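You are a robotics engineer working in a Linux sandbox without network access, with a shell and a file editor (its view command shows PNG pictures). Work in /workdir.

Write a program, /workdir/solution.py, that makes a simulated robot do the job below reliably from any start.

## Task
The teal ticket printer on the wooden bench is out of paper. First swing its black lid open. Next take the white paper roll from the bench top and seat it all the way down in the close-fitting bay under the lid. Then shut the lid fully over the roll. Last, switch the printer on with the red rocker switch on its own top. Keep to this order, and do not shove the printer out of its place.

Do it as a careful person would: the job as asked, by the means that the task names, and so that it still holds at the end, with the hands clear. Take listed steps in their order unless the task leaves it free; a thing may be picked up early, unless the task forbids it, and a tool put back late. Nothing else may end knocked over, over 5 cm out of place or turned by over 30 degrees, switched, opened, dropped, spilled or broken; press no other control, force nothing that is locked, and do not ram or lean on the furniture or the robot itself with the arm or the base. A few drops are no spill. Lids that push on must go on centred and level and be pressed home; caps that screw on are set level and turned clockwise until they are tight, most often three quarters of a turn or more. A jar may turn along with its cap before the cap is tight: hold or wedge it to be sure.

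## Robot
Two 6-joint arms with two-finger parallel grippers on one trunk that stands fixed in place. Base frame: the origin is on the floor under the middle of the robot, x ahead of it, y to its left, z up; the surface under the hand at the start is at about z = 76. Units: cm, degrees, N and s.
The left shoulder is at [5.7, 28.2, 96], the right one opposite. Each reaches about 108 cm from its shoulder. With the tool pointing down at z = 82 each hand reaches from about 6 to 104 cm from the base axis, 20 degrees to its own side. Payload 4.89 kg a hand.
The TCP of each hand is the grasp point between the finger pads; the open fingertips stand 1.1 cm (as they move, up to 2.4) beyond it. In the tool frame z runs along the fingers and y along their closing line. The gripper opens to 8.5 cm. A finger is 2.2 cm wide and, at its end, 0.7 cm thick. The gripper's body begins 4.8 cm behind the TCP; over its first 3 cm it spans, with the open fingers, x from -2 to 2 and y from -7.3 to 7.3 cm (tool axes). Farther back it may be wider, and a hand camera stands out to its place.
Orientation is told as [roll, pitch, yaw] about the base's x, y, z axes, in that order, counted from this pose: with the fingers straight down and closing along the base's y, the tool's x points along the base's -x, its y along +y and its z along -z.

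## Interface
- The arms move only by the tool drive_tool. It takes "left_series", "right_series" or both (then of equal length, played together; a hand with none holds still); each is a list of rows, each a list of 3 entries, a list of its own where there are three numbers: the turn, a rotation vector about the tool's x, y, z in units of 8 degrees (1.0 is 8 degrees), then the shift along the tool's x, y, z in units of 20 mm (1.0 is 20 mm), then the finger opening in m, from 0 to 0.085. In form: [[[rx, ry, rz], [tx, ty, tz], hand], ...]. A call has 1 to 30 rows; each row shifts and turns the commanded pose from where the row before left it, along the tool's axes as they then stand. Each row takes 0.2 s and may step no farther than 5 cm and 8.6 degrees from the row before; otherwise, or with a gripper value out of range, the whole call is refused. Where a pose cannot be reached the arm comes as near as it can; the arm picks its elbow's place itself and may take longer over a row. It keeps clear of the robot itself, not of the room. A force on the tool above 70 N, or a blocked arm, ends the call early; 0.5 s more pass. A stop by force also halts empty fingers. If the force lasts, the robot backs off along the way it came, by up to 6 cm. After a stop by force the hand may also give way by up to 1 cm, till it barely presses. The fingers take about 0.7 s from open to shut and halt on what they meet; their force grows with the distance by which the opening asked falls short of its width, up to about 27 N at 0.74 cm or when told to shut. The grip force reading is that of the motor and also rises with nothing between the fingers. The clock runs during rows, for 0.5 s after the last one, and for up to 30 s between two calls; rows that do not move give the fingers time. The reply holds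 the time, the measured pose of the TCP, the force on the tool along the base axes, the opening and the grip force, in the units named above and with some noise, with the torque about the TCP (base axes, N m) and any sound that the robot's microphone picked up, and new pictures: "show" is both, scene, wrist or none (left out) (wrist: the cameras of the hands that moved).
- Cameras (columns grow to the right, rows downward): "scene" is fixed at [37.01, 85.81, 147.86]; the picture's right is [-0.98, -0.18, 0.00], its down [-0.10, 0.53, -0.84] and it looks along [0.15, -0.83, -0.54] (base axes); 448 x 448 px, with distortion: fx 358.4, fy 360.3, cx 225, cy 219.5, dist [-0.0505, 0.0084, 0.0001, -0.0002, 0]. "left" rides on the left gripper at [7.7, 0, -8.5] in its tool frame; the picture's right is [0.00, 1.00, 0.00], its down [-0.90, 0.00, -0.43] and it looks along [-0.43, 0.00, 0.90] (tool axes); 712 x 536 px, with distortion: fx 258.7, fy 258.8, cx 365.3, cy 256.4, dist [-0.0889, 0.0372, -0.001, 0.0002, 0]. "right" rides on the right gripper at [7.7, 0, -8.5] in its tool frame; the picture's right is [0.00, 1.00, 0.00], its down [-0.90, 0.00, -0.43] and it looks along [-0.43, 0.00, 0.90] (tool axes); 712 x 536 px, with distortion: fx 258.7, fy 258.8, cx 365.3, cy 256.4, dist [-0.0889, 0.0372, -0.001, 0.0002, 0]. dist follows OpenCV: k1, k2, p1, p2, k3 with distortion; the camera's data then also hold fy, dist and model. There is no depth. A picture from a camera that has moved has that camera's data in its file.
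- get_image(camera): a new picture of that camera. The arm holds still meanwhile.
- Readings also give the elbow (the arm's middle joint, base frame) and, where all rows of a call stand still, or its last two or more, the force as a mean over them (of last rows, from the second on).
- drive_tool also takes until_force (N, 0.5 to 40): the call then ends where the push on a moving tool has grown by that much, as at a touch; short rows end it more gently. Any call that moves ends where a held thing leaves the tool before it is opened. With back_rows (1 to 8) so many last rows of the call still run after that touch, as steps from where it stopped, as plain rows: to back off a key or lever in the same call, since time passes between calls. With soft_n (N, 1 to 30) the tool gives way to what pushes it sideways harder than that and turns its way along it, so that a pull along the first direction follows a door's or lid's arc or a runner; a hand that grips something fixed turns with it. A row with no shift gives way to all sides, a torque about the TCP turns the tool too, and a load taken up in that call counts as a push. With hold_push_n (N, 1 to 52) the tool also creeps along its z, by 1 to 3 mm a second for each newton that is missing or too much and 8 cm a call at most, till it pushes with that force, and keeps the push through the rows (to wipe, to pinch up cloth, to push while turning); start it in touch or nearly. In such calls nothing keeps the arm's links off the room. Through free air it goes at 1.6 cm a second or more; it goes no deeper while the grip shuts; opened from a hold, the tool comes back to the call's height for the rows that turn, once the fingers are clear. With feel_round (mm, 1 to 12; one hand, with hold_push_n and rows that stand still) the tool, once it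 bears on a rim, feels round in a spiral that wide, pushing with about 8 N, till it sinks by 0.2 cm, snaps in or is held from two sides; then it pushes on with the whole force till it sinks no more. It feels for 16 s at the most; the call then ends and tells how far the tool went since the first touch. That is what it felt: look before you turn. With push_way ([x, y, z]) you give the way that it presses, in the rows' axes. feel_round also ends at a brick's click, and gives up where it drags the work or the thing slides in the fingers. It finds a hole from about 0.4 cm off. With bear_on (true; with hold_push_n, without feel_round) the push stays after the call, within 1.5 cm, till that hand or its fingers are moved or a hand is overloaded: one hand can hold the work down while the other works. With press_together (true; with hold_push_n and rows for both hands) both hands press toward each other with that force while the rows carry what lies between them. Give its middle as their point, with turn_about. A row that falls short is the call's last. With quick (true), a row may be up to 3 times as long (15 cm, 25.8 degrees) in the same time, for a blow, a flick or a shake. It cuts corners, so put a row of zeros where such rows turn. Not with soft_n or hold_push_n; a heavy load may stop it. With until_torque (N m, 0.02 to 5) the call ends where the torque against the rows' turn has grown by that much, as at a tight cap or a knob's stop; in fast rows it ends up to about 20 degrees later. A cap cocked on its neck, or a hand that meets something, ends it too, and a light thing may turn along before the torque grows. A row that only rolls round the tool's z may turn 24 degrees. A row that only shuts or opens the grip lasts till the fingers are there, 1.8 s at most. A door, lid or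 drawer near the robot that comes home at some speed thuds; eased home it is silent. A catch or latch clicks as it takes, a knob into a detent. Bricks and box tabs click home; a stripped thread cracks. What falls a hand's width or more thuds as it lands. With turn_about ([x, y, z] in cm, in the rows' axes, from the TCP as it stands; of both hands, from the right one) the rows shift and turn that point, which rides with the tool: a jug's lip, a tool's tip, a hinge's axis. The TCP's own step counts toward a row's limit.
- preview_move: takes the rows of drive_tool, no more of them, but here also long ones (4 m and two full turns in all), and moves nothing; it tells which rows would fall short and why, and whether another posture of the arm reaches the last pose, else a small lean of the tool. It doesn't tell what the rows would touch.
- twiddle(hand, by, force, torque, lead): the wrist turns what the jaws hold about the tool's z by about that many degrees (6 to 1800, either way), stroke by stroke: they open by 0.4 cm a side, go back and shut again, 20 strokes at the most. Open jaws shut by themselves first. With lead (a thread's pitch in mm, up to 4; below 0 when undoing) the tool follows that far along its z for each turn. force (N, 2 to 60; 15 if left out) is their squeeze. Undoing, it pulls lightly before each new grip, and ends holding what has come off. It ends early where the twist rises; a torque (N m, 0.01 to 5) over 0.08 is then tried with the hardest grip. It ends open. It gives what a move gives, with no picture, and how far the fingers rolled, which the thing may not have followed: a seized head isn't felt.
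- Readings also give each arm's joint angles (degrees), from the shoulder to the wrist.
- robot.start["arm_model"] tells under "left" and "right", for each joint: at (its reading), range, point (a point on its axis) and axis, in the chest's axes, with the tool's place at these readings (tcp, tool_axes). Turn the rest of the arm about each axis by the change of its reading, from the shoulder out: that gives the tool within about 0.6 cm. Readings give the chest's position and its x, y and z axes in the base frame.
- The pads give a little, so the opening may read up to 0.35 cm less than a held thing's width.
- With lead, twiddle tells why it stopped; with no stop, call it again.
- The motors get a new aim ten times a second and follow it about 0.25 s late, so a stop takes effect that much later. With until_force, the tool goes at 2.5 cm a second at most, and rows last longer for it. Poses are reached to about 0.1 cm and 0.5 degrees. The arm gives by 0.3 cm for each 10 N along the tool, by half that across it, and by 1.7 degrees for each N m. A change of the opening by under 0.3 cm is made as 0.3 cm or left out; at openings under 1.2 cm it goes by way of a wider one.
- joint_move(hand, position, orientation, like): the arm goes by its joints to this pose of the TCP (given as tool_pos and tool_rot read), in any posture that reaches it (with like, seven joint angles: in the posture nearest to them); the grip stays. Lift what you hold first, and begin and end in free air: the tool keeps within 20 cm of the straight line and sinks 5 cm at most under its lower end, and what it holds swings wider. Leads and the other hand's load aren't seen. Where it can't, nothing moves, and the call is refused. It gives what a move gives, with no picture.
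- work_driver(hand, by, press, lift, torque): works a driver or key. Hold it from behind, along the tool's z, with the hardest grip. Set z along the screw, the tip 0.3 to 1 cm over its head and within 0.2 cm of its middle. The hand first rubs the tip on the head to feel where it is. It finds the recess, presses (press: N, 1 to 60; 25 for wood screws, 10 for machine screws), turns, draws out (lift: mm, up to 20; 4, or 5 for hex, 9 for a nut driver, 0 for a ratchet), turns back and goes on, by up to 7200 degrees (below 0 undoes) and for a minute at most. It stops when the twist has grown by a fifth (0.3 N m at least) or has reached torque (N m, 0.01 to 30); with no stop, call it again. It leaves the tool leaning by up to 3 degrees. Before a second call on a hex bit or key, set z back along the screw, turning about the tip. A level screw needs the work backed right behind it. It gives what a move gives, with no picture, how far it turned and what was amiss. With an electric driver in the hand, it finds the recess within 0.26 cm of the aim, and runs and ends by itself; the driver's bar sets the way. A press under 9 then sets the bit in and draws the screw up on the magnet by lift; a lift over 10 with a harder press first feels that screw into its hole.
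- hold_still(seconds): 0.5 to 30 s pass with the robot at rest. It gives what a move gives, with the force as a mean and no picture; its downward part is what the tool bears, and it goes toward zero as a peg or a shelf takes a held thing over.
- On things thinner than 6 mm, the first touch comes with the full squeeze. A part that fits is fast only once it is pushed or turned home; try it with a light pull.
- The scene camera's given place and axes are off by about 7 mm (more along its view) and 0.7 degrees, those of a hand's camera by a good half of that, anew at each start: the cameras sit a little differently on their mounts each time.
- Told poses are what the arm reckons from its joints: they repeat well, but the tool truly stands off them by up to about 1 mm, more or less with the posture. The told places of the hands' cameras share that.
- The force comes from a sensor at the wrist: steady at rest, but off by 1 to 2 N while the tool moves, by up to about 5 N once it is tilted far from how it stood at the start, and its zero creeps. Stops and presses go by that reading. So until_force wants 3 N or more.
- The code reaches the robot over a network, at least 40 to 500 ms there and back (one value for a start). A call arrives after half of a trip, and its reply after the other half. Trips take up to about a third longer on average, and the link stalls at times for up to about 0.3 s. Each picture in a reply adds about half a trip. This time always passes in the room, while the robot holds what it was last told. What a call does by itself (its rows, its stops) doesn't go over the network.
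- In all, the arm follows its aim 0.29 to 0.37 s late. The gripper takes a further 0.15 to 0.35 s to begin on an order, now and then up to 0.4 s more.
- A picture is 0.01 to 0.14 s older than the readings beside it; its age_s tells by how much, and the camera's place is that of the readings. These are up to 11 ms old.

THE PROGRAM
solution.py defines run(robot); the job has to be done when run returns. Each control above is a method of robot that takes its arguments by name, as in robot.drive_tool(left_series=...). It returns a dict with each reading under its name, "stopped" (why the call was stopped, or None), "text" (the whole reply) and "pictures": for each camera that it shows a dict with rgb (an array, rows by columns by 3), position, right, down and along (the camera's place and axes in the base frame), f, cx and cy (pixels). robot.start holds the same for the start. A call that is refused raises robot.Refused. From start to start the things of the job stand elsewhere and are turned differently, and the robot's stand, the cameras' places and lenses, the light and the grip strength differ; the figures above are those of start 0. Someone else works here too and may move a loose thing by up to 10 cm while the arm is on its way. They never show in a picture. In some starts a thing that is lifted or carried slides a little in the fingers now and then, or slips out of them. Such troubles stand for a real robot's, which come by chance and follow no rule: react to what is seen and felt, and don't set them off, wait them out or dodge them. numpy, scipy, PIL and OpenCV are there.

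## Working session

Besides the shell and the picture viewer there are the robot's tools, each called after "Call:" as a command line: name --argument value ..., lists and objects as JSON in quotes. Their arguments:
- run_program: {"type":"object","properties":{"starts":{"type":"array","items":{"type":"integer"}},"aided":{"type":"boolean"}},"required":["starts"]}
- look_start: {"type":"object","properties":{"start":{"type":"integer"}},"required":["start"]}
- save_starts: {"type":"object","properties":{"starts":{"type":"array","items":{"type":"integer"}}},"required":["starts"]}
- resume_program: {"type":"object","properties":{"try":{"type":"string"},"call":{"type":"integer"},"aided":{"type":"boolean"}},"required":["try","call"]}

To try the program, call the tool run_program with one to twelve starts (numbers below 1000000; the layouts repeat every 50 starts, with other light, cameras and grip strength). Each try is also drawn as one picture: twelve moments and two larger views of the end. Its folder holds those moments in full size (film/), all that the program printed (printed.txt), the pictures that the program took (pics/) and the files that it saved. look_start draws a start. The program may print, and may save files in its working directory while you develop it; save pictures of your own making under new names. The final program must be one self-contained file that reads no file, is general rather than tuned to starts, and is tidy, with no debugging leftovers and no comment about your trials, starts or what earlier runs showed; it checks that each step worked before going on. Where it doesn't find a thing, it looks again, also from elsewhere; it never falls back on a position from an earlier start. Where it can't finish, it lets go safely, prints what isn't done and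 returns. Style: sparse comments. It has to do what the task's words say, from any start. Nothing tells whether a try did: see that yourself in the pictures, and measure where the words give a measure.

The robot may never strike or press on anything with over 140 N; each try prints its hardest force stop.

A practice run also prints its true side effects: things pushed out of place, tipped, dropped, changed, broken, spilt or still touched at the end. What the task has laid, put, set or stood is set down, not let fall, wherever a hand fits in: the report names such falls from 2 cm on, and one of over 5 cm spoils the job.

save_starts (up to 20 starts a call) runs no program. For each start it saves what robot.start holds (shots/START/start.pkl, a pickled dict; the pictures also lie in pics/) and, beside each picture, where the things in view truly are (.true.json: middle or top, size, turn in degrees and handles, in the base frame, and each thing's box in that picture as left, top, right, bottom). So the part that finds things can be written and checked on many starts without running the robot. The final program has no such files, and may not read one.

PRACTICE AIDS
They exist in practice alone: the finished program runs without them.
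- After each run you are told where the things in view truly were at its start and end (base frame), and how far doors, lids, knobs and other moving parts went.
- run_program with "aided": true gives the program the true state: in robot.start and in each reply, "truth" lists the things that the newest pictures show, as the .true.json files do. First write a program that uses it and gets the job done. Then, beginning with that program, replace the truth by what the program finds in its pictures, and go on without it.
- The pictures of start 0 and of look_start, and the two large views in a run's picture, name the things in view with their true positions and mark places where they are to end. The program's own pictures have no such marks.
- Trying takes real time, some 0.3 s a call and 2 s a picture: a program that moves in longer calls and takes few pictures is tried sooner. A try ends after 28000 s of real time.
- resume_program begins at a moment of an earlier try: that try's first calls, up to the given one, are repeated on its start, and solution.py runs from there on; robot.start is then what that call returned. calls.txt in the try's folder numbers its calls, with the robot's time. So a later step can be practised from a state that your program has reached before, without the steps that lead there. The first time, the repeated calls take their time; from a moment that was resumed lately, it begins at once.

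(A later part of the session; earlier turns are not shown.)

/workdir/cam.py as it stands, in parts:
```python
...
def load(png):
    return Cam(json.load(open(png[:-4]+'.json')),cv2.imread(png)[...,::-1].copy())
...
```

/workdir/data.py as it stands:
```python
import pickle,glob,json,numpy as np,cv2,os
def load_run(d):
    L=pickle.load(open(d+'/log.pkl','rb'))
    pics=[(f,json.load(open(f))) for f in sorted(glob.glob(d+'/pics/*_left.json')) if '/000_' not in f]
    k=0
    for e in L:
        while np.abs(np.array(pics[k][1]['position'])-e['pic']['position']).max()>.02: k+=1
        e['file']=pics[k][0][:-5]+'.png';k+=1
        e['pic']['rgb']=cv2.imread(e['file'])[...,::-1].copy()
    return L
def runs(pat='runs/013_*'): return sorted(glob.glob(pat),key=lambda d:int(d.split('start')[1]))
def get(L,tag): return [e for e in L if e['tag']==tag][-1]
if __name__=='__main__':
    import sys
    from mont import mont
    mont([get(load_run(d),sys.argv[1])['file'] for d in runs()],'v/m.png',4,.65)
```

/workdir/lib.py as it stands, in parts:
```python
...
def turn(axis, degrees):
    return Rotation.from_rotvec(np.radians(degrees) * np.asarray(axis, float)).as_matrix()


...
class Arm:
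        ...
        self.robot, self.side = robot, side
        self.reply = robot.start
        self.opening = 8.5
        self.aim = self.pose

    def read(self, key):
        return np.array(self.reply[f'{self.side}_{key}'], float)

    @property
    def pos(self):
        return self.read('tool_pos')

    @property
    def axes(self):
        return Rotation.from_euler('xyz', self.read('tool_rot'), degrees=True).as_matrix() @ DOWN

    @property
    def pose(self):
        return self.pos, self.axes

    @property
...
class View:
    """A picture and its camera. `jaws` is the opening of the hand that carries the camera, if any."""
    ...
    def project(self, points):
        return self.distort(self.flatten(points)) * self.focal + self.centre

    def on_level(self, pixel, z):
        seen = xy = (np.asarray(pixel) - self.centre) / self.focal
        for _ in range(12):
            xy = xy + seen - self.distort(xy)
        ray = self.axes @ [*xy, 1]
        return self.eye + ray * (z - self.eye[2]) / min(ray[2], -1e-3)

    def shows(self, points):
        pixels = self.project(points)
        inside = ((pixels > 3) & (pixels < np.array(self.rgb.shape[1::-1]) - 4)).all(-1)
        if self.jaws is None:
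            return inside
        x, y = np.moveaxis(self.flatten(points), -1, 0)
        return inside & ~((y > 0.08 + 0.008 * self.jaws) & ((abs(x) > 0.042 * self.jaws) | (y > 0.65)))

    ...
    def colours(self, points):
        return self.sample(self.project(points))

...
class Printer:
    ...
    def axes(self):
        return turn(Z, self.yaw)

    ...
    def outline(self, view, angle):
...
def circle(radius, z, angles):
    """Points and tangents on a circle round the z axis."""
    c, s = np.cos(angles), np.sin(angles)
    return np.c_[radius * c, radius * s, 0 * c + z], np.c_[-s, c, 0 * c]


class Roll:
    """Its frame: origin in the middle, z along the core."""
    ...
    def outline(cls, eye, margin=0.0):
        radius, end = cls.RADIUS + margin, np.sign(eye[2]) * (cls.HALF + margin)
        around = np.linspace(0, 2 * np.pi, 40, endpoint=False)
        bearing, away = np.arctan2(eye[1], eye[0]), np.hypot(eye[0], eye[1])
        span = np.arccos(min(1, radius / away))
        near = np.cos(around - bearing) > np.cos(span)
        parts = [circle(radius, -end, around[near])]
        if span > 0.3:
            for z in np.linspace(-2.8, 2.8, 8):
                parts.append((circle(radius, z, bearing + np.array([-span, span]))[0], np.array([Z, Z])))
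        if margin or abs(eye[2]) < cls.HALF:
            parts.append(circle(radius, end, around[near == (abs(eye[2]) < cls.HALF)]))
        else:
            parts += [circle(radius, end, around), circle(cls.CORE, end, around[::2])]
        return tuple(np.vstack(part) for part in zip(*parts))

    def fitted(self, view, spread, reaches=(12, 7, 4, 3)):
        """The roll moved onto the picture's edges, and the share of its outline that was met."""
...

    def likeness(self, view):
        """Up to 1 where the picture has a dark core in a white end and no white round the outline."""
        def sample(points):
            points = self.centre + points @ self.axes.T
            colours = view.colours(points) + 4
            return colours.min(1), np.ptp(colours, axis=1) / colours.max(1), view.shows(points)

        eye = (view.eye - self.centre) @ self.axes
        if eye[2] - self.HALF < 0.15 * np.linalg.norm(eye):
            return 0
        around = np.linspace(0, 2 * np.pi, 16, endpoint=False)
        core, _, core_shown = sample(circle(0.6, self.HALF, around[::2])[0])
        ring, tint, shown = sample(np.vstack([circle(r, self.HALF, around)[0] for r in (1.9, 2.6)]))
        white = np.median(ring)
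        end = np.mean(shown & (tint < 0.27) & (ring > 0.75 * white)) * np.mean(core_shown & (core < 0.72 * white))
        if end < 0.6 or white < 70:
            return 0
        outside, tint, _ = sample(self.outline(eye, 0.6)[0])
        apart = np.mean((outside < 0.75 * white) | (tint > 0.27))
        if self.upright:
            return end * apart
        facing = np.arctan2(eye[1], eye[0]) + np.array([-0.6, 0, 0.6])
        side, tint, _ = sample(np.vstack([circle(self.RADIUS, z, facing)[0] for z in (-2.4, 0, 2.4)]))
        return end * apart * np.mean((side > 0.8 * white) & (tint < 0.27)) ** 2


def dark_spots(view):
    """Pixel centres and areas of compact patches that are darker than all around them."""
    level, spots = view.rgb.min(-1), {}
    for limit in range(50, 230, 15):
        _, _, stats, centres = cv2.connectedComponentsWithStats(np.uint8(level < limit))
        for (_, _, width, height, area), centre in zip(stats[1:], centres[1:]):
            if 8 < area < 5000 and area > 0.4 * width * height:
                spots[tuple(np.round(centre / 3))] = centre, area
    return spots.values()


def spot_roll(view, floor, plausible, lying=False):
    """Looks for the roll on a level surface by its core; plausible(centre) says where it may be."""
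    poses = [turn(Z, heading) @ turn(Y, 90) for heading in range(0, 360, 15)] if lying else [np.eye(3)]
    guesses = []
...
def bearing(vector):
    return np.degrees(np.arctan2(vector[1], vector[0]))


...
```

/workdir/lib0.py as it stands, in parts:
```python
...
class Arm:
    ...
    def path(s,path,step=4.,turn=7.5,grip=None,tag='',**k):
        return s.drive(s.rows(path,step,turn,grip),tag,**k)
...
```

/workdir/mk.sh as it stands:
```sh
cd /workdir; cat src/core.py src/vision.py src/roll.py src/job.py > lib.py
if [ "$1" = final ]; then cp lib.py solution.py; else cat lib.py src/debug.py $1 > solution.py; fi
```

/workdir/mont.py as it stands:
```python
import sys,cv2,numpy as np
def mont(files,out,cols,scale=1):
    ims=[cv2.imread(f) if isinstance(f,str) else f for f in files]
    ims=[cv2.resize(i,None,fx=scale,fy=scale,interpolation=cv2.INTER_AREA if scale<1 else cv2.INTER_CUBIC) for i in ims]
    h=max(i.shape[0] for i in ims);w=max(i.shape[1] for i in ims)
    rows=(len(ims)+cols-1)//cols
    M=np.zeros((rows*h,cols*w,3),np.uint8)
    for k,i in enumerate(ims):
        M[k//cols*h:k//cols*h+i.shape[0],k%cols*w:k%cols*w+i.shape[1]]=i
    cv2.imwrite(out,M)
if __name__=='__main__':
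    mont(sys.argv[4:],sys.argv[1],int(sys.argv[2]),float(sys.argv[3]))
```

View /workdir/v/m.png

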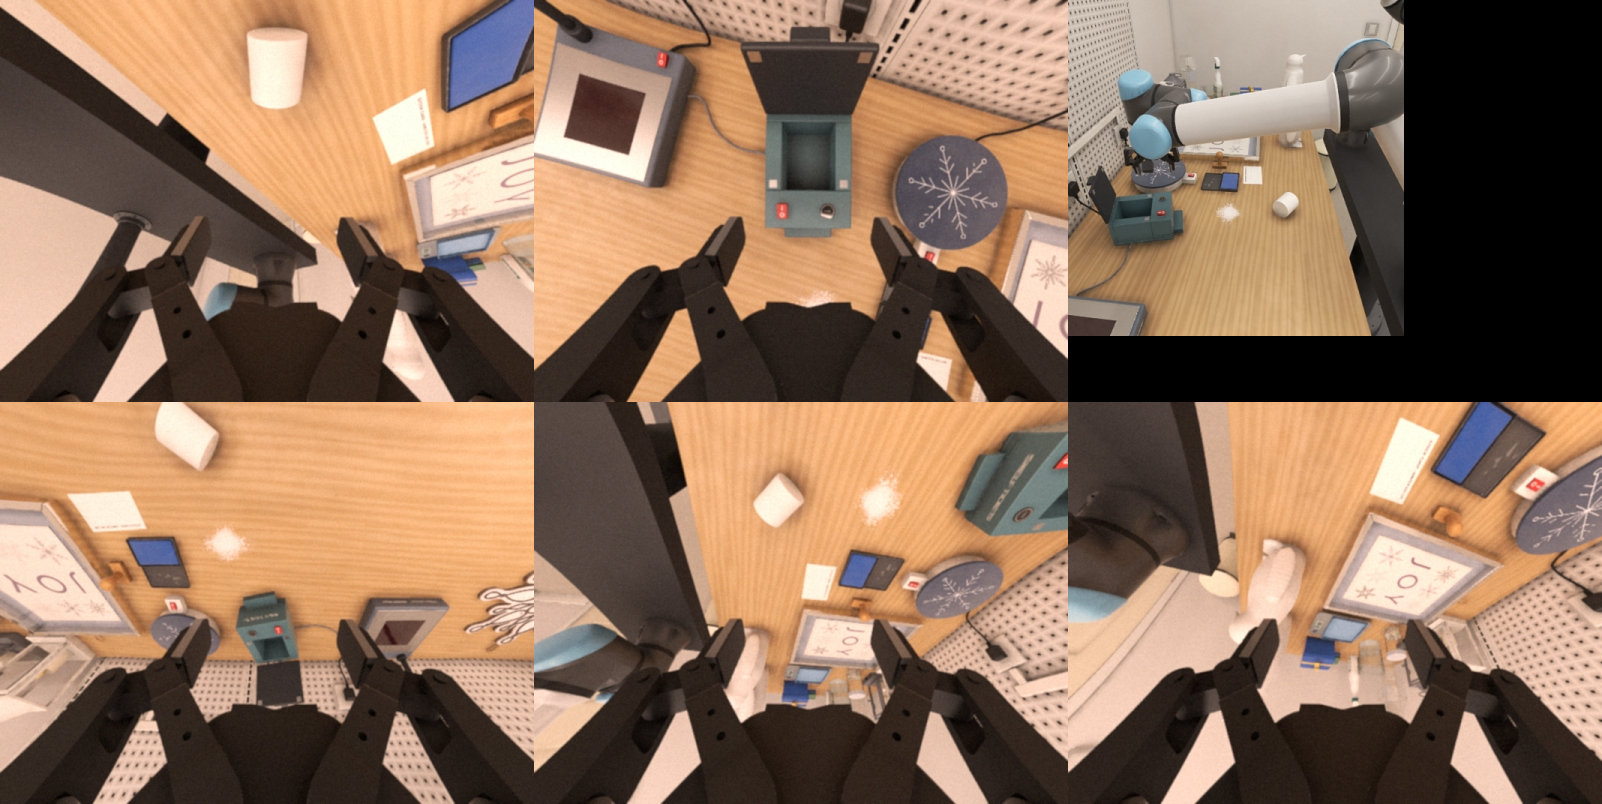

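```bash
cd /workdir && cp -r src src_bak_020 && python - <<'E'
import re
s=open('src/roll.py').read()
s=s.replace('''    @property
    def floor(self):
        return self.centre[2] - (self.HALF if self.upright else self.RADIUS)

''','')
s=s.replace('''        if margin or abs(eye[2]) < cls.HALF:
''','''        if margin or abs(eye[2]) < cls.HALF + 0.25 * away:
''')
a=s.index('    def likeness'); 
s=s[:a]+'''    def likeness(self, view):
        """Up to 1 where the picture is white within the outline and not round it, and a top has its dark core."""
        def sample(*rings):
            points = self.centre + np.vstack([points for points, _ in rings]) @ self.axes.T
            return *whiteness(view.colours(points)), view.shows(points)

        eye = (view.eye - self.centre) @ self.axes
        around = np.linspace(0, 2 * np.pi, 16, endpoint=False)
        if self.upright:
            level, pale, shown = sample(circle(1.9, self.HALF, around), circle(2.6, self.HALF, around))
        else:
            level, pale, shown = sample(self.outline(eye, -0.6), self.outline(eye, -1.5))
        white = np.median(level)
        rating = np.mean(shown & pale & (level > 0.75 * white))
        if self.upright:
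            level, _, shown = sample(circle(0.6, self.HALF, around[::2]))
            rating *= np.mean(shown & (level < 0.72 * white))
        if rating < 0.6 or white < 70:
            return 0
        level, pale, _ = sample(self.outline(eye, 0.6))
        return (rating * np.mean(~pale | (level < 0.75 * white))) ** (1 if self.upright else 3)


def whiteness(colours):
    """The weakest channel's level, and whether the colour is nearly neutral."""
    level = colours.min(-1) + 4
    return level, level > 0.73 * (colours.max(-1) + 4)


def compact_patches(masks):
    """Pixel centres and areas."""
    patches = {}
    for mask in masks:
        _, _, stats, centres = cv2.connectedComponentsWithStats(np.uint8(mask))
        for (_, _, width, height, area), centre in zip(stats[1:], centres[1:]):
            if area > max(8, 0.4 * width * height):
                patches[tuple(np.round(centre / 3))] = centre, area
    return patches.values()


def spot_roll(view, floor, plausible, lying=False):
    """Looks on a level surface for the dark core of a standing roll or the white side of a lying one."""
    level, pale = whiteness(view.rgb)
    if lying:
        masks = (pale & (level > limit) for limit in range(90, 230, 30))
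        poses = [turn(Z, heading) @ turn(Y, 90) for heading in range(0, 180, 10)]
        height, centre_below, least, most = Roll.RADIUS, 0, 30, 150
    else:
        masks = (level < limit for limit in range(54, 230, 15))
        poses = [np.eye(3)]
        height, centre_below, least, most = 2 * Roll.HALF, Roll.HALF, 0.4, 16
    guesses = []
    for pixel, area in compact_patches(masks):
        point = view.on_level(pixel, floor + height)
        if plausible(point) and least < area * (np.linalg.norm(point - view.eye) / view.focal[0]) ** 2 < most:
            rolls = [Roll(point - centre_below * Z, axes) for axes in poses]
            guesses += [(roll.likeness(view), roll) for roll in rolls]
    best = 0, None
    for likeness, guess in sorted(guesses, key=rating_of, reverse=True)[:5]:
        if likeness > 0.3:
            roll, share = guess.fitted(view, Roll.LYING if lying else Roll.STANDING)
            best = max(best, (share * np.sqrt(roll.likeness(view)), roll), key=rating_of)
    return best
'''
open('src/roll.py','w').write(s)
E
sh mk.sh; cat > t_ly2.py <<'E'
from lib import *
from data import *
import sys,json,time
from mont import mont
ims=[]
for d in sys.argv[1:]:
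    L=load_run(d)
    for i,e in enumerate(L):
        t=e['truth'].get('ticket roll')
        if not t or t.get('tilt',0)<60: continue
        v=View(e['pic'],e['width']); t0=time.time()
        r,ro=spot_roll(v,76,lambda p:5<p[0]<115 and abs(p[1])<80,True)
        print(d,i,e['tag'],t['centre'],bool(v.shows(np.array(t['centre']))),round(r,2),ro and (ro.centre.round(2),round(bearing(ro.axes[:,2]),1)),round(time.time()-t0,2))
E
python t_ly2.py runs/020_start80; python t_ly.py; cat t_spot.py
```

```text
runs/020_start80 8 load_roll [40.2, 6.5, 79.2] True 0.52 (array([40.11,  6.36, 79.2 ]), np.float64(53.8)) 0.17
runs/020_start80 9 inspect<load_roll [40.2, 6.5, 79.2] False 0 None 0.07
runs/020_start80 10 views_around<find_roll [40.2, 6.5, 79.2] True 0.66 (array([40.23,  6.77, 79.19]), np.float64(53.4)) 0.21
runs/020_start80 11 views_around<find_roll [40.2, 6.5, 79.2] True 0.92 (array([40.36,  6.48, 79.19]), np.float64(53.5)) 0.2
runs/020_start80 12 views_around<find_roll [40.2, 6.5, 79.2] False 0 None 0.1
runs/020_start80 13 views_around<find_roll [40.2, 6.5, 79.2] False 0.56 (array([ 51.74, -69.44,  79.2 ]), np.float64(94.3)) 0.16
runs/020_start80 14 views_around<find_roll [40.2, 6.5, 79.2] False 0 None 0.07
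runs/020_start80 15 views_around<find_roll [40.2, 6.5, 79.2] False 0 None 0.1
100
from lib import *
from shots import *
from data import *
ok=lambda p:5<p[0]<115 and abs(p[1])<80
none=[];bad=[];best=[];rbest=[];rf=[];pf=[]
for s,st,T in shots():
    b=0;rb=0
    for k,p in st['pictures'].items():
        v=View(p,None if k=='scene' else 8.5);r,pr=spot_printer(v,76)
        if pr and s%50 in HINGE:
            e=np.linalg.norm(pr.at(-15,4,0)-Printer(HINGE[s%50],15).at(-15,4,0))
            if e<5 and abs(pr.yaw-15)<15: b=max(b,r)
            else: pf.append((round(r,2),f'{s}{k[0]}',round(e),pr.yaw))
        r,ro=spot_roll(v,76,ok)
        if ro and 'ticket roll' in T:
            if np.linalg.norm(ro.centre-T['ticket roll']['centre'])<5: rb=max(rb,r)
            else: rf.append((round(r,2),f'{s}{k[0]}'))
    best.append((round(b,2),s));rbest.append((round(rb,2),s))
f=lambda L:' '.join(':'.join(str(x) for x in t) for t in L)
print('printer',f(sorted(best)[:16]),'\nfalse',f(sorted(pf)[::-1][:6]),'\nroll',f(sorted(rbest)[:10]),'\nfalse',f(sorted(rf)[::-1][:6]))
o=[]
for d in runs('runs/01[3-6]_*'):
    L=load_run(d);o+=[(round(spot_printer(View(e['pic'],8.5),76)[0],2),d[5:]+f'#{i}') for i,e in enumerate(L) if i==0 or e['tag'].startswith('views_around<find_p')]
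print(f(sorted(o)[:16]))
```

View /workdir/v/m.png

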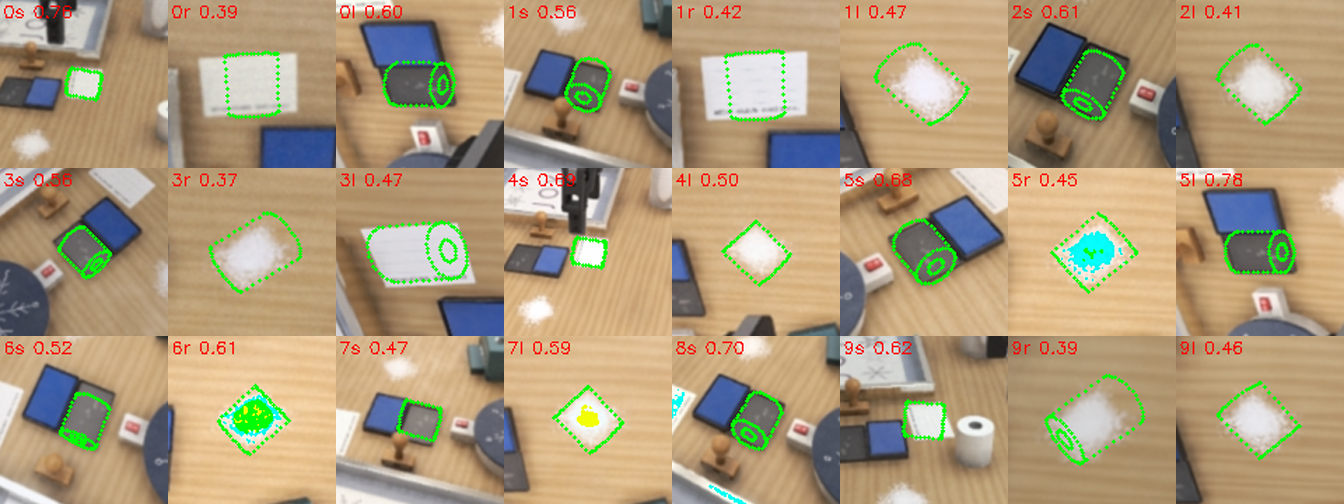

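```bash
cd /workdir && cat > /tmp/t.py <<'E'
import sys; sys.path.insert(0,'/workdir')
from lib import *
from data import *
from mont import mont
L=load_run('runs/020_start80');ims=[]
for i in (8,10,11):
    e=L[i];v=View(e['pic'],e['width'])
    r,ro=spot_roll(v,76,lambda p:5<p[0]<115 and abs(p[1])<80,True)
    _,share=ro.fitted(v,Roll.LYING);print(r,share,ro.likeness(v))
    eye=(v.eye-ro.centre)@ro.axes;print(eye)
    for m in (-1.5,-.6,.6):
        l,p=whiteness(v.colours(ro.centre+ro.outline(eye,m)[0]@ro.axes.T));print(m,l.astype(int),p*1)
    im=np.uint8(np.clip(v.rgb[...,::-1],0,255)).copy();im0=im.copy()
    for q in v.project(ro.centre+ro.outline(eye)[0]@ro.axes.T): cv2.circle(im,tuple(int(x) for x in q),1,(0,255,0),-1)
    x,y=(v.project(ro.centre)+80).astype(int)
    ims+=[np.pad(k,((80,80),(80,80),(0,0)))[y-80:y+80,x-80:x+80].copy() for k in (im0,im)]
mont(ims,'v/m.png',6,1.6)
E
python /tmp/t.py
```

```text
0.5178571428571429 0.5178571428571429 1.0
[-24.38093415   0.2392037    7.74950871]
-1.5 [225 224 224 225 224 225 223 223 225 224 223 223 224 225 225 224 224 224
 223 225 225 225 224 225 225 224 225 224 225 225 225 222 224 225 225 224
 225 225 225 225 225 225 225 223 223 224 223 223 224 225 225 225 225 224
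 224 224] [1 1 1 1 1 1 1 1 1 1 1 1 1 1 1 1 1 1 1 1 1 1 1 1 1 1 1 1 1 1 1 1 1 1 1 1 1
 1 1 1 1 1 1 1 1 1 1 1 1 1 1 1 1 1 1 1]
-0.6 [225 225 224 225 224 224 225 225 225 224 223 225 225 225 224 224 223 220
 220 225 219 225 221 225 213 224 211 225 210 225 211 225 212 225 213 182
 186 184 186 186 187 191 209 225 224 225 213 212 201 193 188 190 188 188
 185 182] [1 1 1 1 1 1 1 1 1 1 1 1 1 1 1 1 1 1 1 1 1 1 1 1 1 1 1 1 1 1 1 1 1 1 1 1 1
 1 1 1 1 1 1 1 1 1 1 1 1 1 1 1 1 1 1 1]
0.6 [134 138 137 137 140 137 148 140 137 143 144 123 131 125 126 132 140 133
 131 128 132 120 123 118 127 104 131 101 129  94 112  90 115  98  87  85
  81  87  99 117 111 117 126 130 133 110 111 109 111 109 105  91  85  87
  90  83] [0 0 0 0 0 0 0 0 0 0 0 0 0 0 0 0 0 0 0 0 0 0 0 0 0 0 0 0 0 0 0 0 0 0 0 0 0
 0 0 0 0 0 0 0 0 0 0 0 0 0 0 0 0 0 0 0]
0.6626720161204123 0.8260869565217391 0.6787494296627309
[-36.73557019   7.76548723  10.54014511]
-1.5 [222 223 224 224 225 224 224 225 224 224 223 224 224 223 221 224 225 224
 224 224 224 225 223 224 224 225 223 224 225 224 225 224 225 225 222 221
 223 224 223 223 224 224 225 225 225 225 225 225 225 225 225 225 225 224
 221 223] [1 1 1 1 1 1 1 1 1 1 1 1 1 1 1 1 1 1 1 1 1 1 1 1 1 1 1 1 1 1 1 1 1 1 1 1 1
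 1 1 1 1 1 1 1 1 1 1 1 1 1 1 1 1 1 1 1]
-0.6 [222 224 225 223 221 224 225 222 225 224 224 224 225 224 224 225 225 225
 225 223 225 224 223 225 223 224 224 223 225 225 224 225 225 225 225 177
 179 178 169 175 179 195 216 224 225 223 216 202 190 181 179 180 182 180
 177 176] [1 1 1 1 1 1 1 1 1 1 1 1 1 1 1 1 1 1 1 1 1 1 1 1 1 1 1 1 1 1 1 1 1 1 1 1 1
 1 1 1 1 1 1 1 1 1 1 1 1 1 1 1 1 1 1 1]
0.6 [221 222 224 160 139 136 139 144 144 132 131 131 131 126 134 140 122 128
 131 224 132 124 127 118 114 114 119 101 113 103 104 104 110 109 121  82
  83  77  82  92 104 112 110 112 114 114 115 115 119 117 108  95  86  88
  90  83] [1 1 1 1 0 0 0 0 0 0 0 0 0 0 0 0 0 0 0 1 0 0 0 0 0 0 0 0 0 0 0 0 0 0 0 0 0
 0 0 0 0 0 0 0 0 0 0 0 0 0 0 0 0 0 0 0]
0.9171139406356208 0.9464285714285714 0.8719614101220847
[-35.98015278   5.71388247  12.54239397]
-1.5 [225 225 224 224 224 223 224 225 225 224 224 225 225 225 225 225 225 225
 225 225 224 225 225 223 224 225 225 225 225 225 224 225 225 203 206 224
 225 225 225 225 225 225 225 225 225 225 225 225 225 225 225 225 225 224
 225 224] [1 1 1 1 1 1 1 1 1 1 1 1 1 1 1 1 1 1 1 1 1 1 1 1 1 1 1 1 1 1 1 1 1 1 1 1 1
 1 1 1 1 1 1 1 1 1 1 1 1 1 1 1 1 1 1 1]
-0.6 [225 225 225 225 224 223 224 224 225 225 224 225 225 225 223 225 225 225
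 225 225 225 225 223 225 222 225 225 225 221 225 220 224 221 218 212 163
 162 159 164 170 171 174 183 197 212 209 202 191 184 184 183 179 177 174
 169 168] [1 1 1 1 1 1 1 1 1 1 1 1 1 1 1 1 1 1 1 1 1 1 1 1 1 1 1 1 1 1 1 1 1 1 1 1 1
 1 1 1 1 1 1 1 1 1 1 1 1 1 1 1 1 1 1 1]
0.6 [145 145 147 147 145 136 136 144 143 142 129 130 129 124 131 140 132 129
 128 117 131 126 129 124 118 119 113 110 115 106 106 109 107 110 119  83
  87  83  81  95 106 118 114 115 118 115 117 115 114 112 105  94  85  89
  90  84] [0 0 0 0 0 0 0 0 0 0 0 0 0 0 0 0 0 0 0 0 0 0 0 0 0 0 0 0 0 0 0 0 0 0 0 0 0
 0 0 0 0 0 0 0 0 0 0 0 0 0 0 0 0 0 0 0]
```

View /workdir/v/m.png

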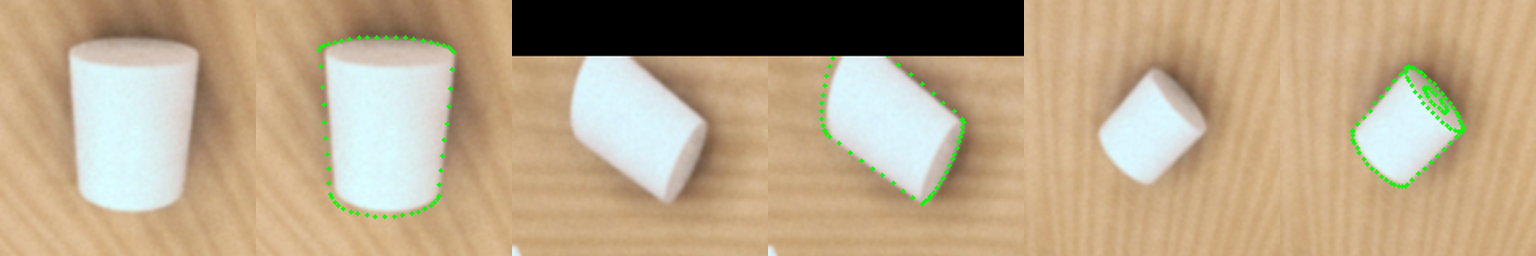

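View /workdir/start0/pics/000_scene.png

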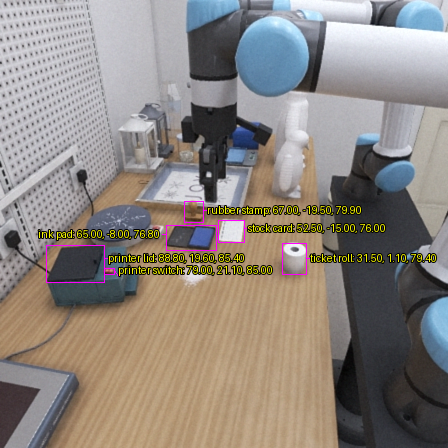

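```bash
cd /workdir && python -c "
import json
d=json.load(open('shots/0/pics/000_scene.true.json'))
print([k for k in d])
for t in d['things']: print(t)
" | cut -c1-330; grep -n "survey" runs/020_start80/dbg.txt; ls runs/015_start*/ | head -20
```

```text
['time_s', 'things']
{'name': 'printer lid', 'centre': [88.8, 19.6, 85.4], 'handles': [[83.7, 18.2, 87.0]], 'moves': 'turns', 'axis': [-0.26, 0.97, 0.0], 'pivot': [94.8, 21.2, 85.4], 'now': -0.0, 'shut_open': [0.0, 100.0], 'box': [46, 245, 104, 282]}
{'name': 'ticket roll', 'centre': [31.5, 1.1, 79.4], 'size': [6.4, 6.4, 6.8], 'yaw': 11.0, 'tilt': 0, 'foot_top_z': [76.0, 82.8], 'box': [282, 243, 306, 274]}
{'name': 'printer switch', 'centre': [79.0, 21.1, 85.0], 'handles': [[79.7, 21.3, 85.5], [78.2, 20.9, 85.3]], 'moves': 'turns', 'axis': [0.26, -0.97, 0.0], 'pivot': [79.1, 21.1, 84.9], 'now': 9.0, 'shut_open': [9.0, -9.0], 'box': [104, 268, 114, 274]}
{'name': 'rubber stamp', 'centre': [67.0, -19.5, 79.9], 'size': [6.2, 3.2, 7.8], 'yaw': 0.0, 'tilt': 0, 'foot_top_z': [76.0, 83.8], 'handles': [[67.0, -19.5, 82.1]], 'box': [184, 201, 203, 222]}
{'name': 'stock card', 'centre': [52.5, -15.0, 76.0], 'size': [12.7, 7.6, 0.1], 'yaw': -87.0, 'tilt': 0, 'foot_top_z': [76.0, 76.1], 'box': [218, 220, 244, 242]}
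{'name': 'ink pad', 'centre': [65.0, -8.0, 76.8], 'size': [11.0, 14.4, 1.6], 'yaw': -90.0, 'tilt': 0, 'foot_top_z': [76.0, 77.6], 'box': [166, 225, 216, 250]}
10:= survey ([ 0.1   0.34 -0.48 -0.05 -0.15  0.14], 0.93) Printer[94.88 21.08 84.78] 14.83
16:= survey ([-0.    0.69 -0.98  0.01  0.08 -0.07], 0.73) Printer[94.79 21.16 85.4 ] 15.10
runs/015_start55/:
calls.txt
dbg.txt
film
film.png
log.pkl
pics
printed.txt
solution.py

runs/015_start57/:
calls.txt
dbg.txt
film
film.png
log.pkl
pics
printed.txt
solution.py
```

```bash
cd /workdir && for d in runs/01[3-9]_* runs/020_*; do [ -f $d/dbg.txt ] && echo "$d $(grep '= survey' $d/dbg.txt | sed 's/= survey//; s/Printer//' | tr '\n' ' ')"; done | cut -c6-200; grep -E "PIC [4-7]|= fit" runs/020_start80/dbg.txt | cut -c1-200
```

```text
014_start19  ([ 0.32  0.06  0.07 -0.13  0.11  0.09], 0.91) [94.65 21.3  85.11] 15.25  ([ 0.25  0.26 -0.28 -0.07  0.3  -0.08], 0.88) [94.57 21.31 85.47] 15.29 
014_start2  ([ 0.03 -0.03  0.19  0.07 -0.04 -0.03], 0.93) [94.78 16.2  84.93] 15.00  ([-0.05  0.28 -0.29  0.25  0.17 -0.2 ], 0.87) [94.69 16.24 85.44] 15.21 
015_start55  ([ 0.21 -0.3  -0.2   0.03  0.03  0.05], 0.90) [94.81 11.4  85.02] 15.35  ([ 0.16 -0.17 -0.47  0.03  0.14 -0.07], 0.90) [94.77 11.41 85.3 ] 15.31 
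015_start57  ([ 0.23 -0.06  0.72  0.16  0.29 -0.06], 0.86) [94.82 21.27 85.16] 15.16  ([ 0.22  0.04  0.5   0.15  0.31 -0.23], 0.90) [94.77 21.3  85.37] 15.30 
015_start58  ([ 0.11  0.02  0.4  -0.18 -0.09 -0.07], 0.88) [94.84 16.16 85.08] 14.93  ([ 0.09  0.17  0.13 -0.12 -0.   -0.26], 0.88) [94.8  16.21 85.36] 15.15 
015_start60  ([-0.23 -0.07  0.38  0.17 -0.15 -0.12], 0.93) [94.69 21.21 85.22] 15.46  ([-0.28  0.    0.22  0.17 -0.05 -0.2 ], 0.90) [94.66 21.22 85.4 ] 15.43 
015_start62  ([ 0.23  0.11  0.47  0.07  0.08 -0.01], 0.93) [94.71 16.36 85.11] 15.20  ([ 0.19  0.26  0.18  0.1   0.18 -0.14], 0.93) [94.67 16.37 85.41] 15.18 
015_start64  ([ 0.1   0.31 -0.13 -0.22 -0.21  0.05], 0.89) [94.71 16.42 85.06] 15.80  ([ 0.04  0.57 -0.38  0.   -0.05 -0.07], 0.90) [94.63 16.46 85.36] 16.00 
015_start66  ([ 0.01 -0.13  0.32  0.14  0.01  0.02], 0.88) [99.7  16.16 85.21] 14.98  ([-0.01 -0.04  0.15  0.15  0.08 -0.1 ], 0.91) [99.67 16.19 85.39] 15.11 
015_start67  ([ 0.17  0.2   0.42 -0.12  0.05  0.05], 0.89) [94.69 21.48 84.96] 15.32  ([ 0.1   0.36  0.15 -0.04  0.23 -0.13], 0.85) [94.62 21.53 85.27] 15.50 
015_start68  ([-0.12 -0.22  0.37 -0.1  -0.06 -0.08], 0.84) [99.79 21.2  85.18] 15.10  ([-0.15 -0.12  0.23 -0.06  0.01 -0.19], 0.85) [99.76 21.22 85.34] 15.20 
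015_start71  ([ 0.07 -0.17  0.73 -0.04  0.15 -0.14], 0.90) [94.7  16.19 85.32] 15.04  ([ 0.06 -0.12  0.66 -0.01  0.16 -0.21], 0.90) [94.68 16.2  85.4 ] 15.11 
015_start72  ([-0.23  0.02  0.72  0.24  0.03 -0.07], 0.88) [94.82 16.21 85.02] 14.71  ([-0.27  0.17  0.41  0.26  0.11 -0.24], 0.92) [94.77 16.27 85.34] 15.01 
015_start76  ([-0.16  0.12 -0.05 -0.08 -0.09  0.12], 0.92) [99.74 11.22 84.88] 15.27  ([-0.23  0.36 -0.51 -0.05  0.07 -0.1 ], 0.82) [99.66 11.24 85.36] 15.37 
016_start77 
016_start78  ([ 0.02  0.23  0.63 -0.07  0.02 -0.06], 0.91) [99.71 21.08 84.98] 14.81  ([-0.02  0.41  0.29 -0.02  0.14 -0.27], 0.85) [99.65 21.13 85.33] 14.99 
016_start79  ([ 0.01  0.36  0.31  0.04 -0.09 -0.03], 0.90) [94.8  21.2  84.94] 15.00  ([-0.08  0.63 -0.12  0.14  0.15 -0.27], 0.86) [94.72 21.24 85.4 ] 15.07 
016_start80 
016_start81  ([ 0.24  0.26  0.15 -0.17  0.08  0.04], 0.57) [94.59 16.34 84.97] 15.80  ([ 0.27  0.34  0.11 -0.22 -0.    0.09], 0.90) [94.64 16.3  85.07] 15.73  ([ 0.19  0.52 -0.11 -0.09  0.19 -0.1
016_start82  ([-0.02  0.04  0.22 -0.04  0.03  0.03], 0.91) [94.72 16.18 85.  ] 15.25  ([-0.07  0.26 -0.12 -0.01  0.18 -0.09], 0.85) [94.68 16.18 85.39] 15.25 
020_start105  ([ 0.15  0.04 -0.41 -0.03 -0.09  0.07], 0.91) [94.88 11.07 84.72] 14.81  ([ 0.06  0.41 -0.96  0.06  0.12 -0.12], 0.77) [94.8  11.09 85.36] 14.82 
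020_start77  ([ 0.2  -0.17 -0.21 -0.15  0.06  0.08], 0.97) [99.75 11.15 85.01] 14.89  ([ 0.17  0.05 -0.47 -0.03  0.12 -0.1 ], 0.88) [99.69 11.21 85.35] 15.13 
020_start80  ([ 0.1   0.34 -0.48 -0.05 -0.15  0.14], 0.93) [94.88 21.08 84.78] 14.83  ([-0.    0.69 -0.98  0.01  0.08 -0.07], 0.73) [94.79 21.16 85.4 ] 15.10 
PIC 4 pick_roll<load_roll {'printer lid': ([95.8, 21.5, 91.5], 99.1), 'ticket roll': ([34.6, -23.5, 79.4], 0), 'printer switch': ([79.1, 21.1, 85.0], 9.0)}
= fit (Roll[ 34.54 -21.58  79.4 ][-0. -0.  1.], 0.31)
PIC 5 pick_roll<load_roll {'printer lid': ([95.8, 21.5, 91.5], 99.1), 'ticket roll': ([34.6, -23.5, 79.4], 0), 'printer switch': ([79.1, 21.1, 85.0], 9.0)}
= fit (Roll[ 34.68 -23.65  79.41][-0.  0.  1.], 1.00)
PIC 6 pick_roll<load_roll {'printer lid': ([95.8, 21.5, 91.5], 99.1), 'ticket roll': ([34.6, -23.5, 79.4], 0), 'printer switch': ([79.1, 21.1, 85.0], 9.0)}
= fit (Roll[ 34.68 -23.61  79.46][-0.  0.  1.], 1.00)
PIC 7 pick_roll<load_roll {'printer lid': ([95.8, 21.5, 91.5], 99.1), 'ticket roll': ([34.6, -23.5, 79.4], 0), 'printer switch': ([79.1, 21.1, 85.0], 9.0)}
= fit (Roll[ 34.68 -23.59  79.52][-0.  0.  1.], 0.99)
```

```bash
cd /workdir && python -c "
import pickle
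st=pickle.load(open('shots/0/start.pkl','rb'))
m=st['arm_model']['left']
print(m)
"; cat kin.py; cat t_arms2.py; sed -n 60,75p runs/020_start80/dbg.txt | cut -c1-200
```

```text
{'at': [1.32, -8.15, 0.0, 94.77, 86.64, 89.99, 1.33], 'range': [[-170.0, 170.0], [-95.0, 112.0], [0.0, 0.0], [2.0, 164.0], [-66.0, 273.0], [-170.0, 170.0], [-175.0, 175.0]], 'point': [[6.0, 42.0, 0.0], [5.68, 28.2, 0.0], [5.68, 28.2, 0.0], [-0.04, 41.44, 42.07], [39.09, 40.54, 44.38], [38.79, 27.84, 44.38], [48.79, 27.61, 34.38]], 'axis': [[0.0, 0.0, -1.0], [0.023, 0.9997, 0.0], [0.0, 0.0, 0.0], [0.023, 0.9997, 0.0], [-0.023, -0.9997, 0.0], [0.9997, -0.023, 0.0003], [-0.0003, 0.0002, 1.0]], 'slides': [False, False, False, False, False, False, False], 'tcp': [48.8, 27.61, 20.18], 'tool_axes': [[-1.0, -0.0001, -0.0003], [-0.0001, 1.0, -0.0002], [0.0003, -0.0002, -1.0]]}
import numpy as np,pickle
from scipy.spatial.transform import Rotation as Rot
R0=np.diag([-1.,1,-1])
def rpy(r): return Rot.from_euler('xyz',r,degrees=True).as_matrix()@R0
def rot(ax,deg): 
    ax=np.asarray(ax,float);return Rot.from_rotvec(ax/np.linalg.norm(ax)*np.radians(deg)).as_matrix()
class Chain:
    def __init__(s,start,side):
        m=start['arm_model'][side]; s.idx=[0,1,3,4,5,6]
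        c=np.array(start['chest position'])
        s.at=np.array(m['at'])[s.idx]; s.pt=np.array(m['point'])[s.idx]+c; s.ax=np.array(m['axis'])[s.idx]
        s.ax/=np.linalg.norm(s.ax,axis=1)[:,None]
        s.rng=np.array(m['range'])[s.idx]; s.tcp=np.array(m['tcp'])+c; s.R=np.array(m['tool_axes']).T
    def fk(s,q):
        R=np.eye(3);t=np.zeros(3);P=[];A=[]
        for i in range(6):
            P.append(R@s.pt[i]+t);A.append(R@s.ax[i])
            Q=rot(s.ax[i],q[i]-s.at[i]); t=t+R@(s.pt[i]-Q@s.pt[i]); R=R@Q
        return R@s.tcp+t,R@s.R,np.array(P),np.array(A)
    def ik(s,p,R,q=None):
        q=s.at.copy() if q is None else np.array(q,float)
        for it in range(100):
            t,Q,P,A=s.fk(q)
            e=np.r_[p-t,30*Rot.from_matrix(R@Q.T).as_rotvec()]
            if np.linalg.norm(e)<.01: break
            J=np.vstack([np.cross(A,t-P).T,30*A.T])
            d=np.degrees(J.T@np.linalg.solve(J@J.T+2*np.eye(6),e))
            d*=min(1,15/np.abs(d).max())
            q=np.clip(q+d,s.rng[:,0],s.rng[:,1])
        return q,np.linalg.norm(e)
if __name__=='__main__':
    st=pickle.load(open('shots/0/start.pkl','rb'));C=Chain(st,'left')
    u=np.array([np.cos(np.radians(15)),np.sin(np.radians(15)),0]);v=np.array([-u[1],u[0],0]);z=np.array([0,0,1.])
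    for piv in [(94.8,21.2,85.4),(99.8,11.2,85.4)]:
        piv=np.array(piv)
        for name,(a,b,c) in dict(tab=(-11.5,0,1.6),bay=(-6.6,0,-2),bayhi=(-6.6,0,8),tab45=(-7,0,9.3),top=(2.2,0,12.2),behind=(4.5,0,11)).items():
            o=f'{piv} {name:7s}'
            for lean in [0,10,20,30,40,50,60,75,90]:
                R=rot(z,15)@rot([0,1,0],-lean)@R0
                q,e=C.ik(piv+a*u+b*v+c*z,R)
                o+=f' {lean}:'+(f'{q[2]:3.0f}' if e<.05 else '  -')
            print(o)
from t_arms import *
st=pickle.load(open('shots/77/start.pkl','rb'));L,R=Chain(st,'left'),Chain(st,'right')
B=body(R,walk(R,R.at,PARKED)[0][-1]);qh=walk(L,L.at,(np.array([80,12,98.4]),tool(-75,15)))[0][-1]
for c in [(22,8),(22,-10),(22,-25),(22,-42),(25,-52),(30,-30),(32,-45),(45,-50),(60,-45)]:
    o=[]
    for ro in [Roll([*c,79.4])]+[Roll([*c,79.2],turn(Z,h)@turn(Y,90)) for h in(0,45,90,135)]:
        for g in grasps(ro):
            w=backed(g,40)[0];P,e=walk(L,qh,backed(g,18),5);P2,e2=walk(L,P[-1],g,2)
            o.append('.' if max(e,e2)>.1 else f'{min(gap(body(L,x),B) for x in P+P2):.0f}@{w[0]:.0f},{w[1]:.0f}')
        o.append('|')
    print(c,*o)
  l 83.7 fetch_roll<load_roll p=[34.33, -23.47, 85.93] F=[0.0, -0.5, -1.3] w=6.27 e=[-0.14 -0.04 -0.01]   
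  l 86.5 fetch_roll<load_roll p=[38.46, 4.04, 87.91] F=[-0.7, 0.0, -2.3] w=6.27 e=[ 0.07 -0.06 -0.09]   
  l 90.2 fetch_roll<load_roll p=[38.38, 4.16, 88.0] F=[1.9, -1.2, 0.8] w=6.27 e=[-0.01  0.06  0.  ]   
  l 95.6 feel<set_down p=[38.42, 4.21, 79.31] F=[2.1, -1.4, 2.5] w=6.27 e=[0. 0. 0.] 5 TOUCH 
  l 97.2 jaws<set_down p=[38.34, 4.18, 79.33] F=[1.6, -1.2, 2.8] w=6.93 e=[-0.08 -0.03  0.02]   
= set_down None 
  l 99.1 jaws<fetch_roll p=[38.34, 4.18, 79.33] F=[1.8, -1.5, 2.7] w=8.51 e=[-0.08 -0.03  0.02]   
  l 103.6 fetch_roll<load_roll p=[38.29, 4.18, 99.34] F=[-0.4, 0.1, -0.4] w=8.51 e=[-0.05  0.    0.01]   
  l 106.1 jaws<fetch_roll p=[38.29, 4.17, 99.34] F=[-0.4, 0.1, -0.7] w=0.0 e=[ 0.   -0.01  0.  ]   
LAID -125.48402400286794 [38.39  4.1  88.  ]
= fetch_roll False 
  l 107.5 jaws<grip_roll p=[38.29, 4.17, 99.34] F=[-0.2, 0.2, -0.5] w=0.0 e=[ 0.   -0.01  0.  ]   
  l 110.0 jaws<back_off p=[38.29, 4.17, 99.34] F=[-0.3, 0.3, -0.8] w=8.48 e=[ 0.   -0.01  0.  ]   
PIC 8 load_roll {'printer lid': ([95.8, 21.5, 91.5], 99.1), 'ticket roll': ([40.2, 6.5, 79.2], 91), 'printer switch': ([79.1, 21.1, 85.0], 9.0)}
  l 116.0 inspect<load_roll p=[80.29, 17.38, 103.4] F=[1.1, -0.2, 0.9] w=8.48 e=[ 0.04  0.12 -0.  ]   
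PIC 9 inspect<load_roll {'printer lid': ([95.8, 21.5, 91.5], 99.1), 'ticket roll': ([40.2, 6.5, 79.2], 91), 'printer switch': ([79.1, 21.1, 85.0], 9.0)}
```

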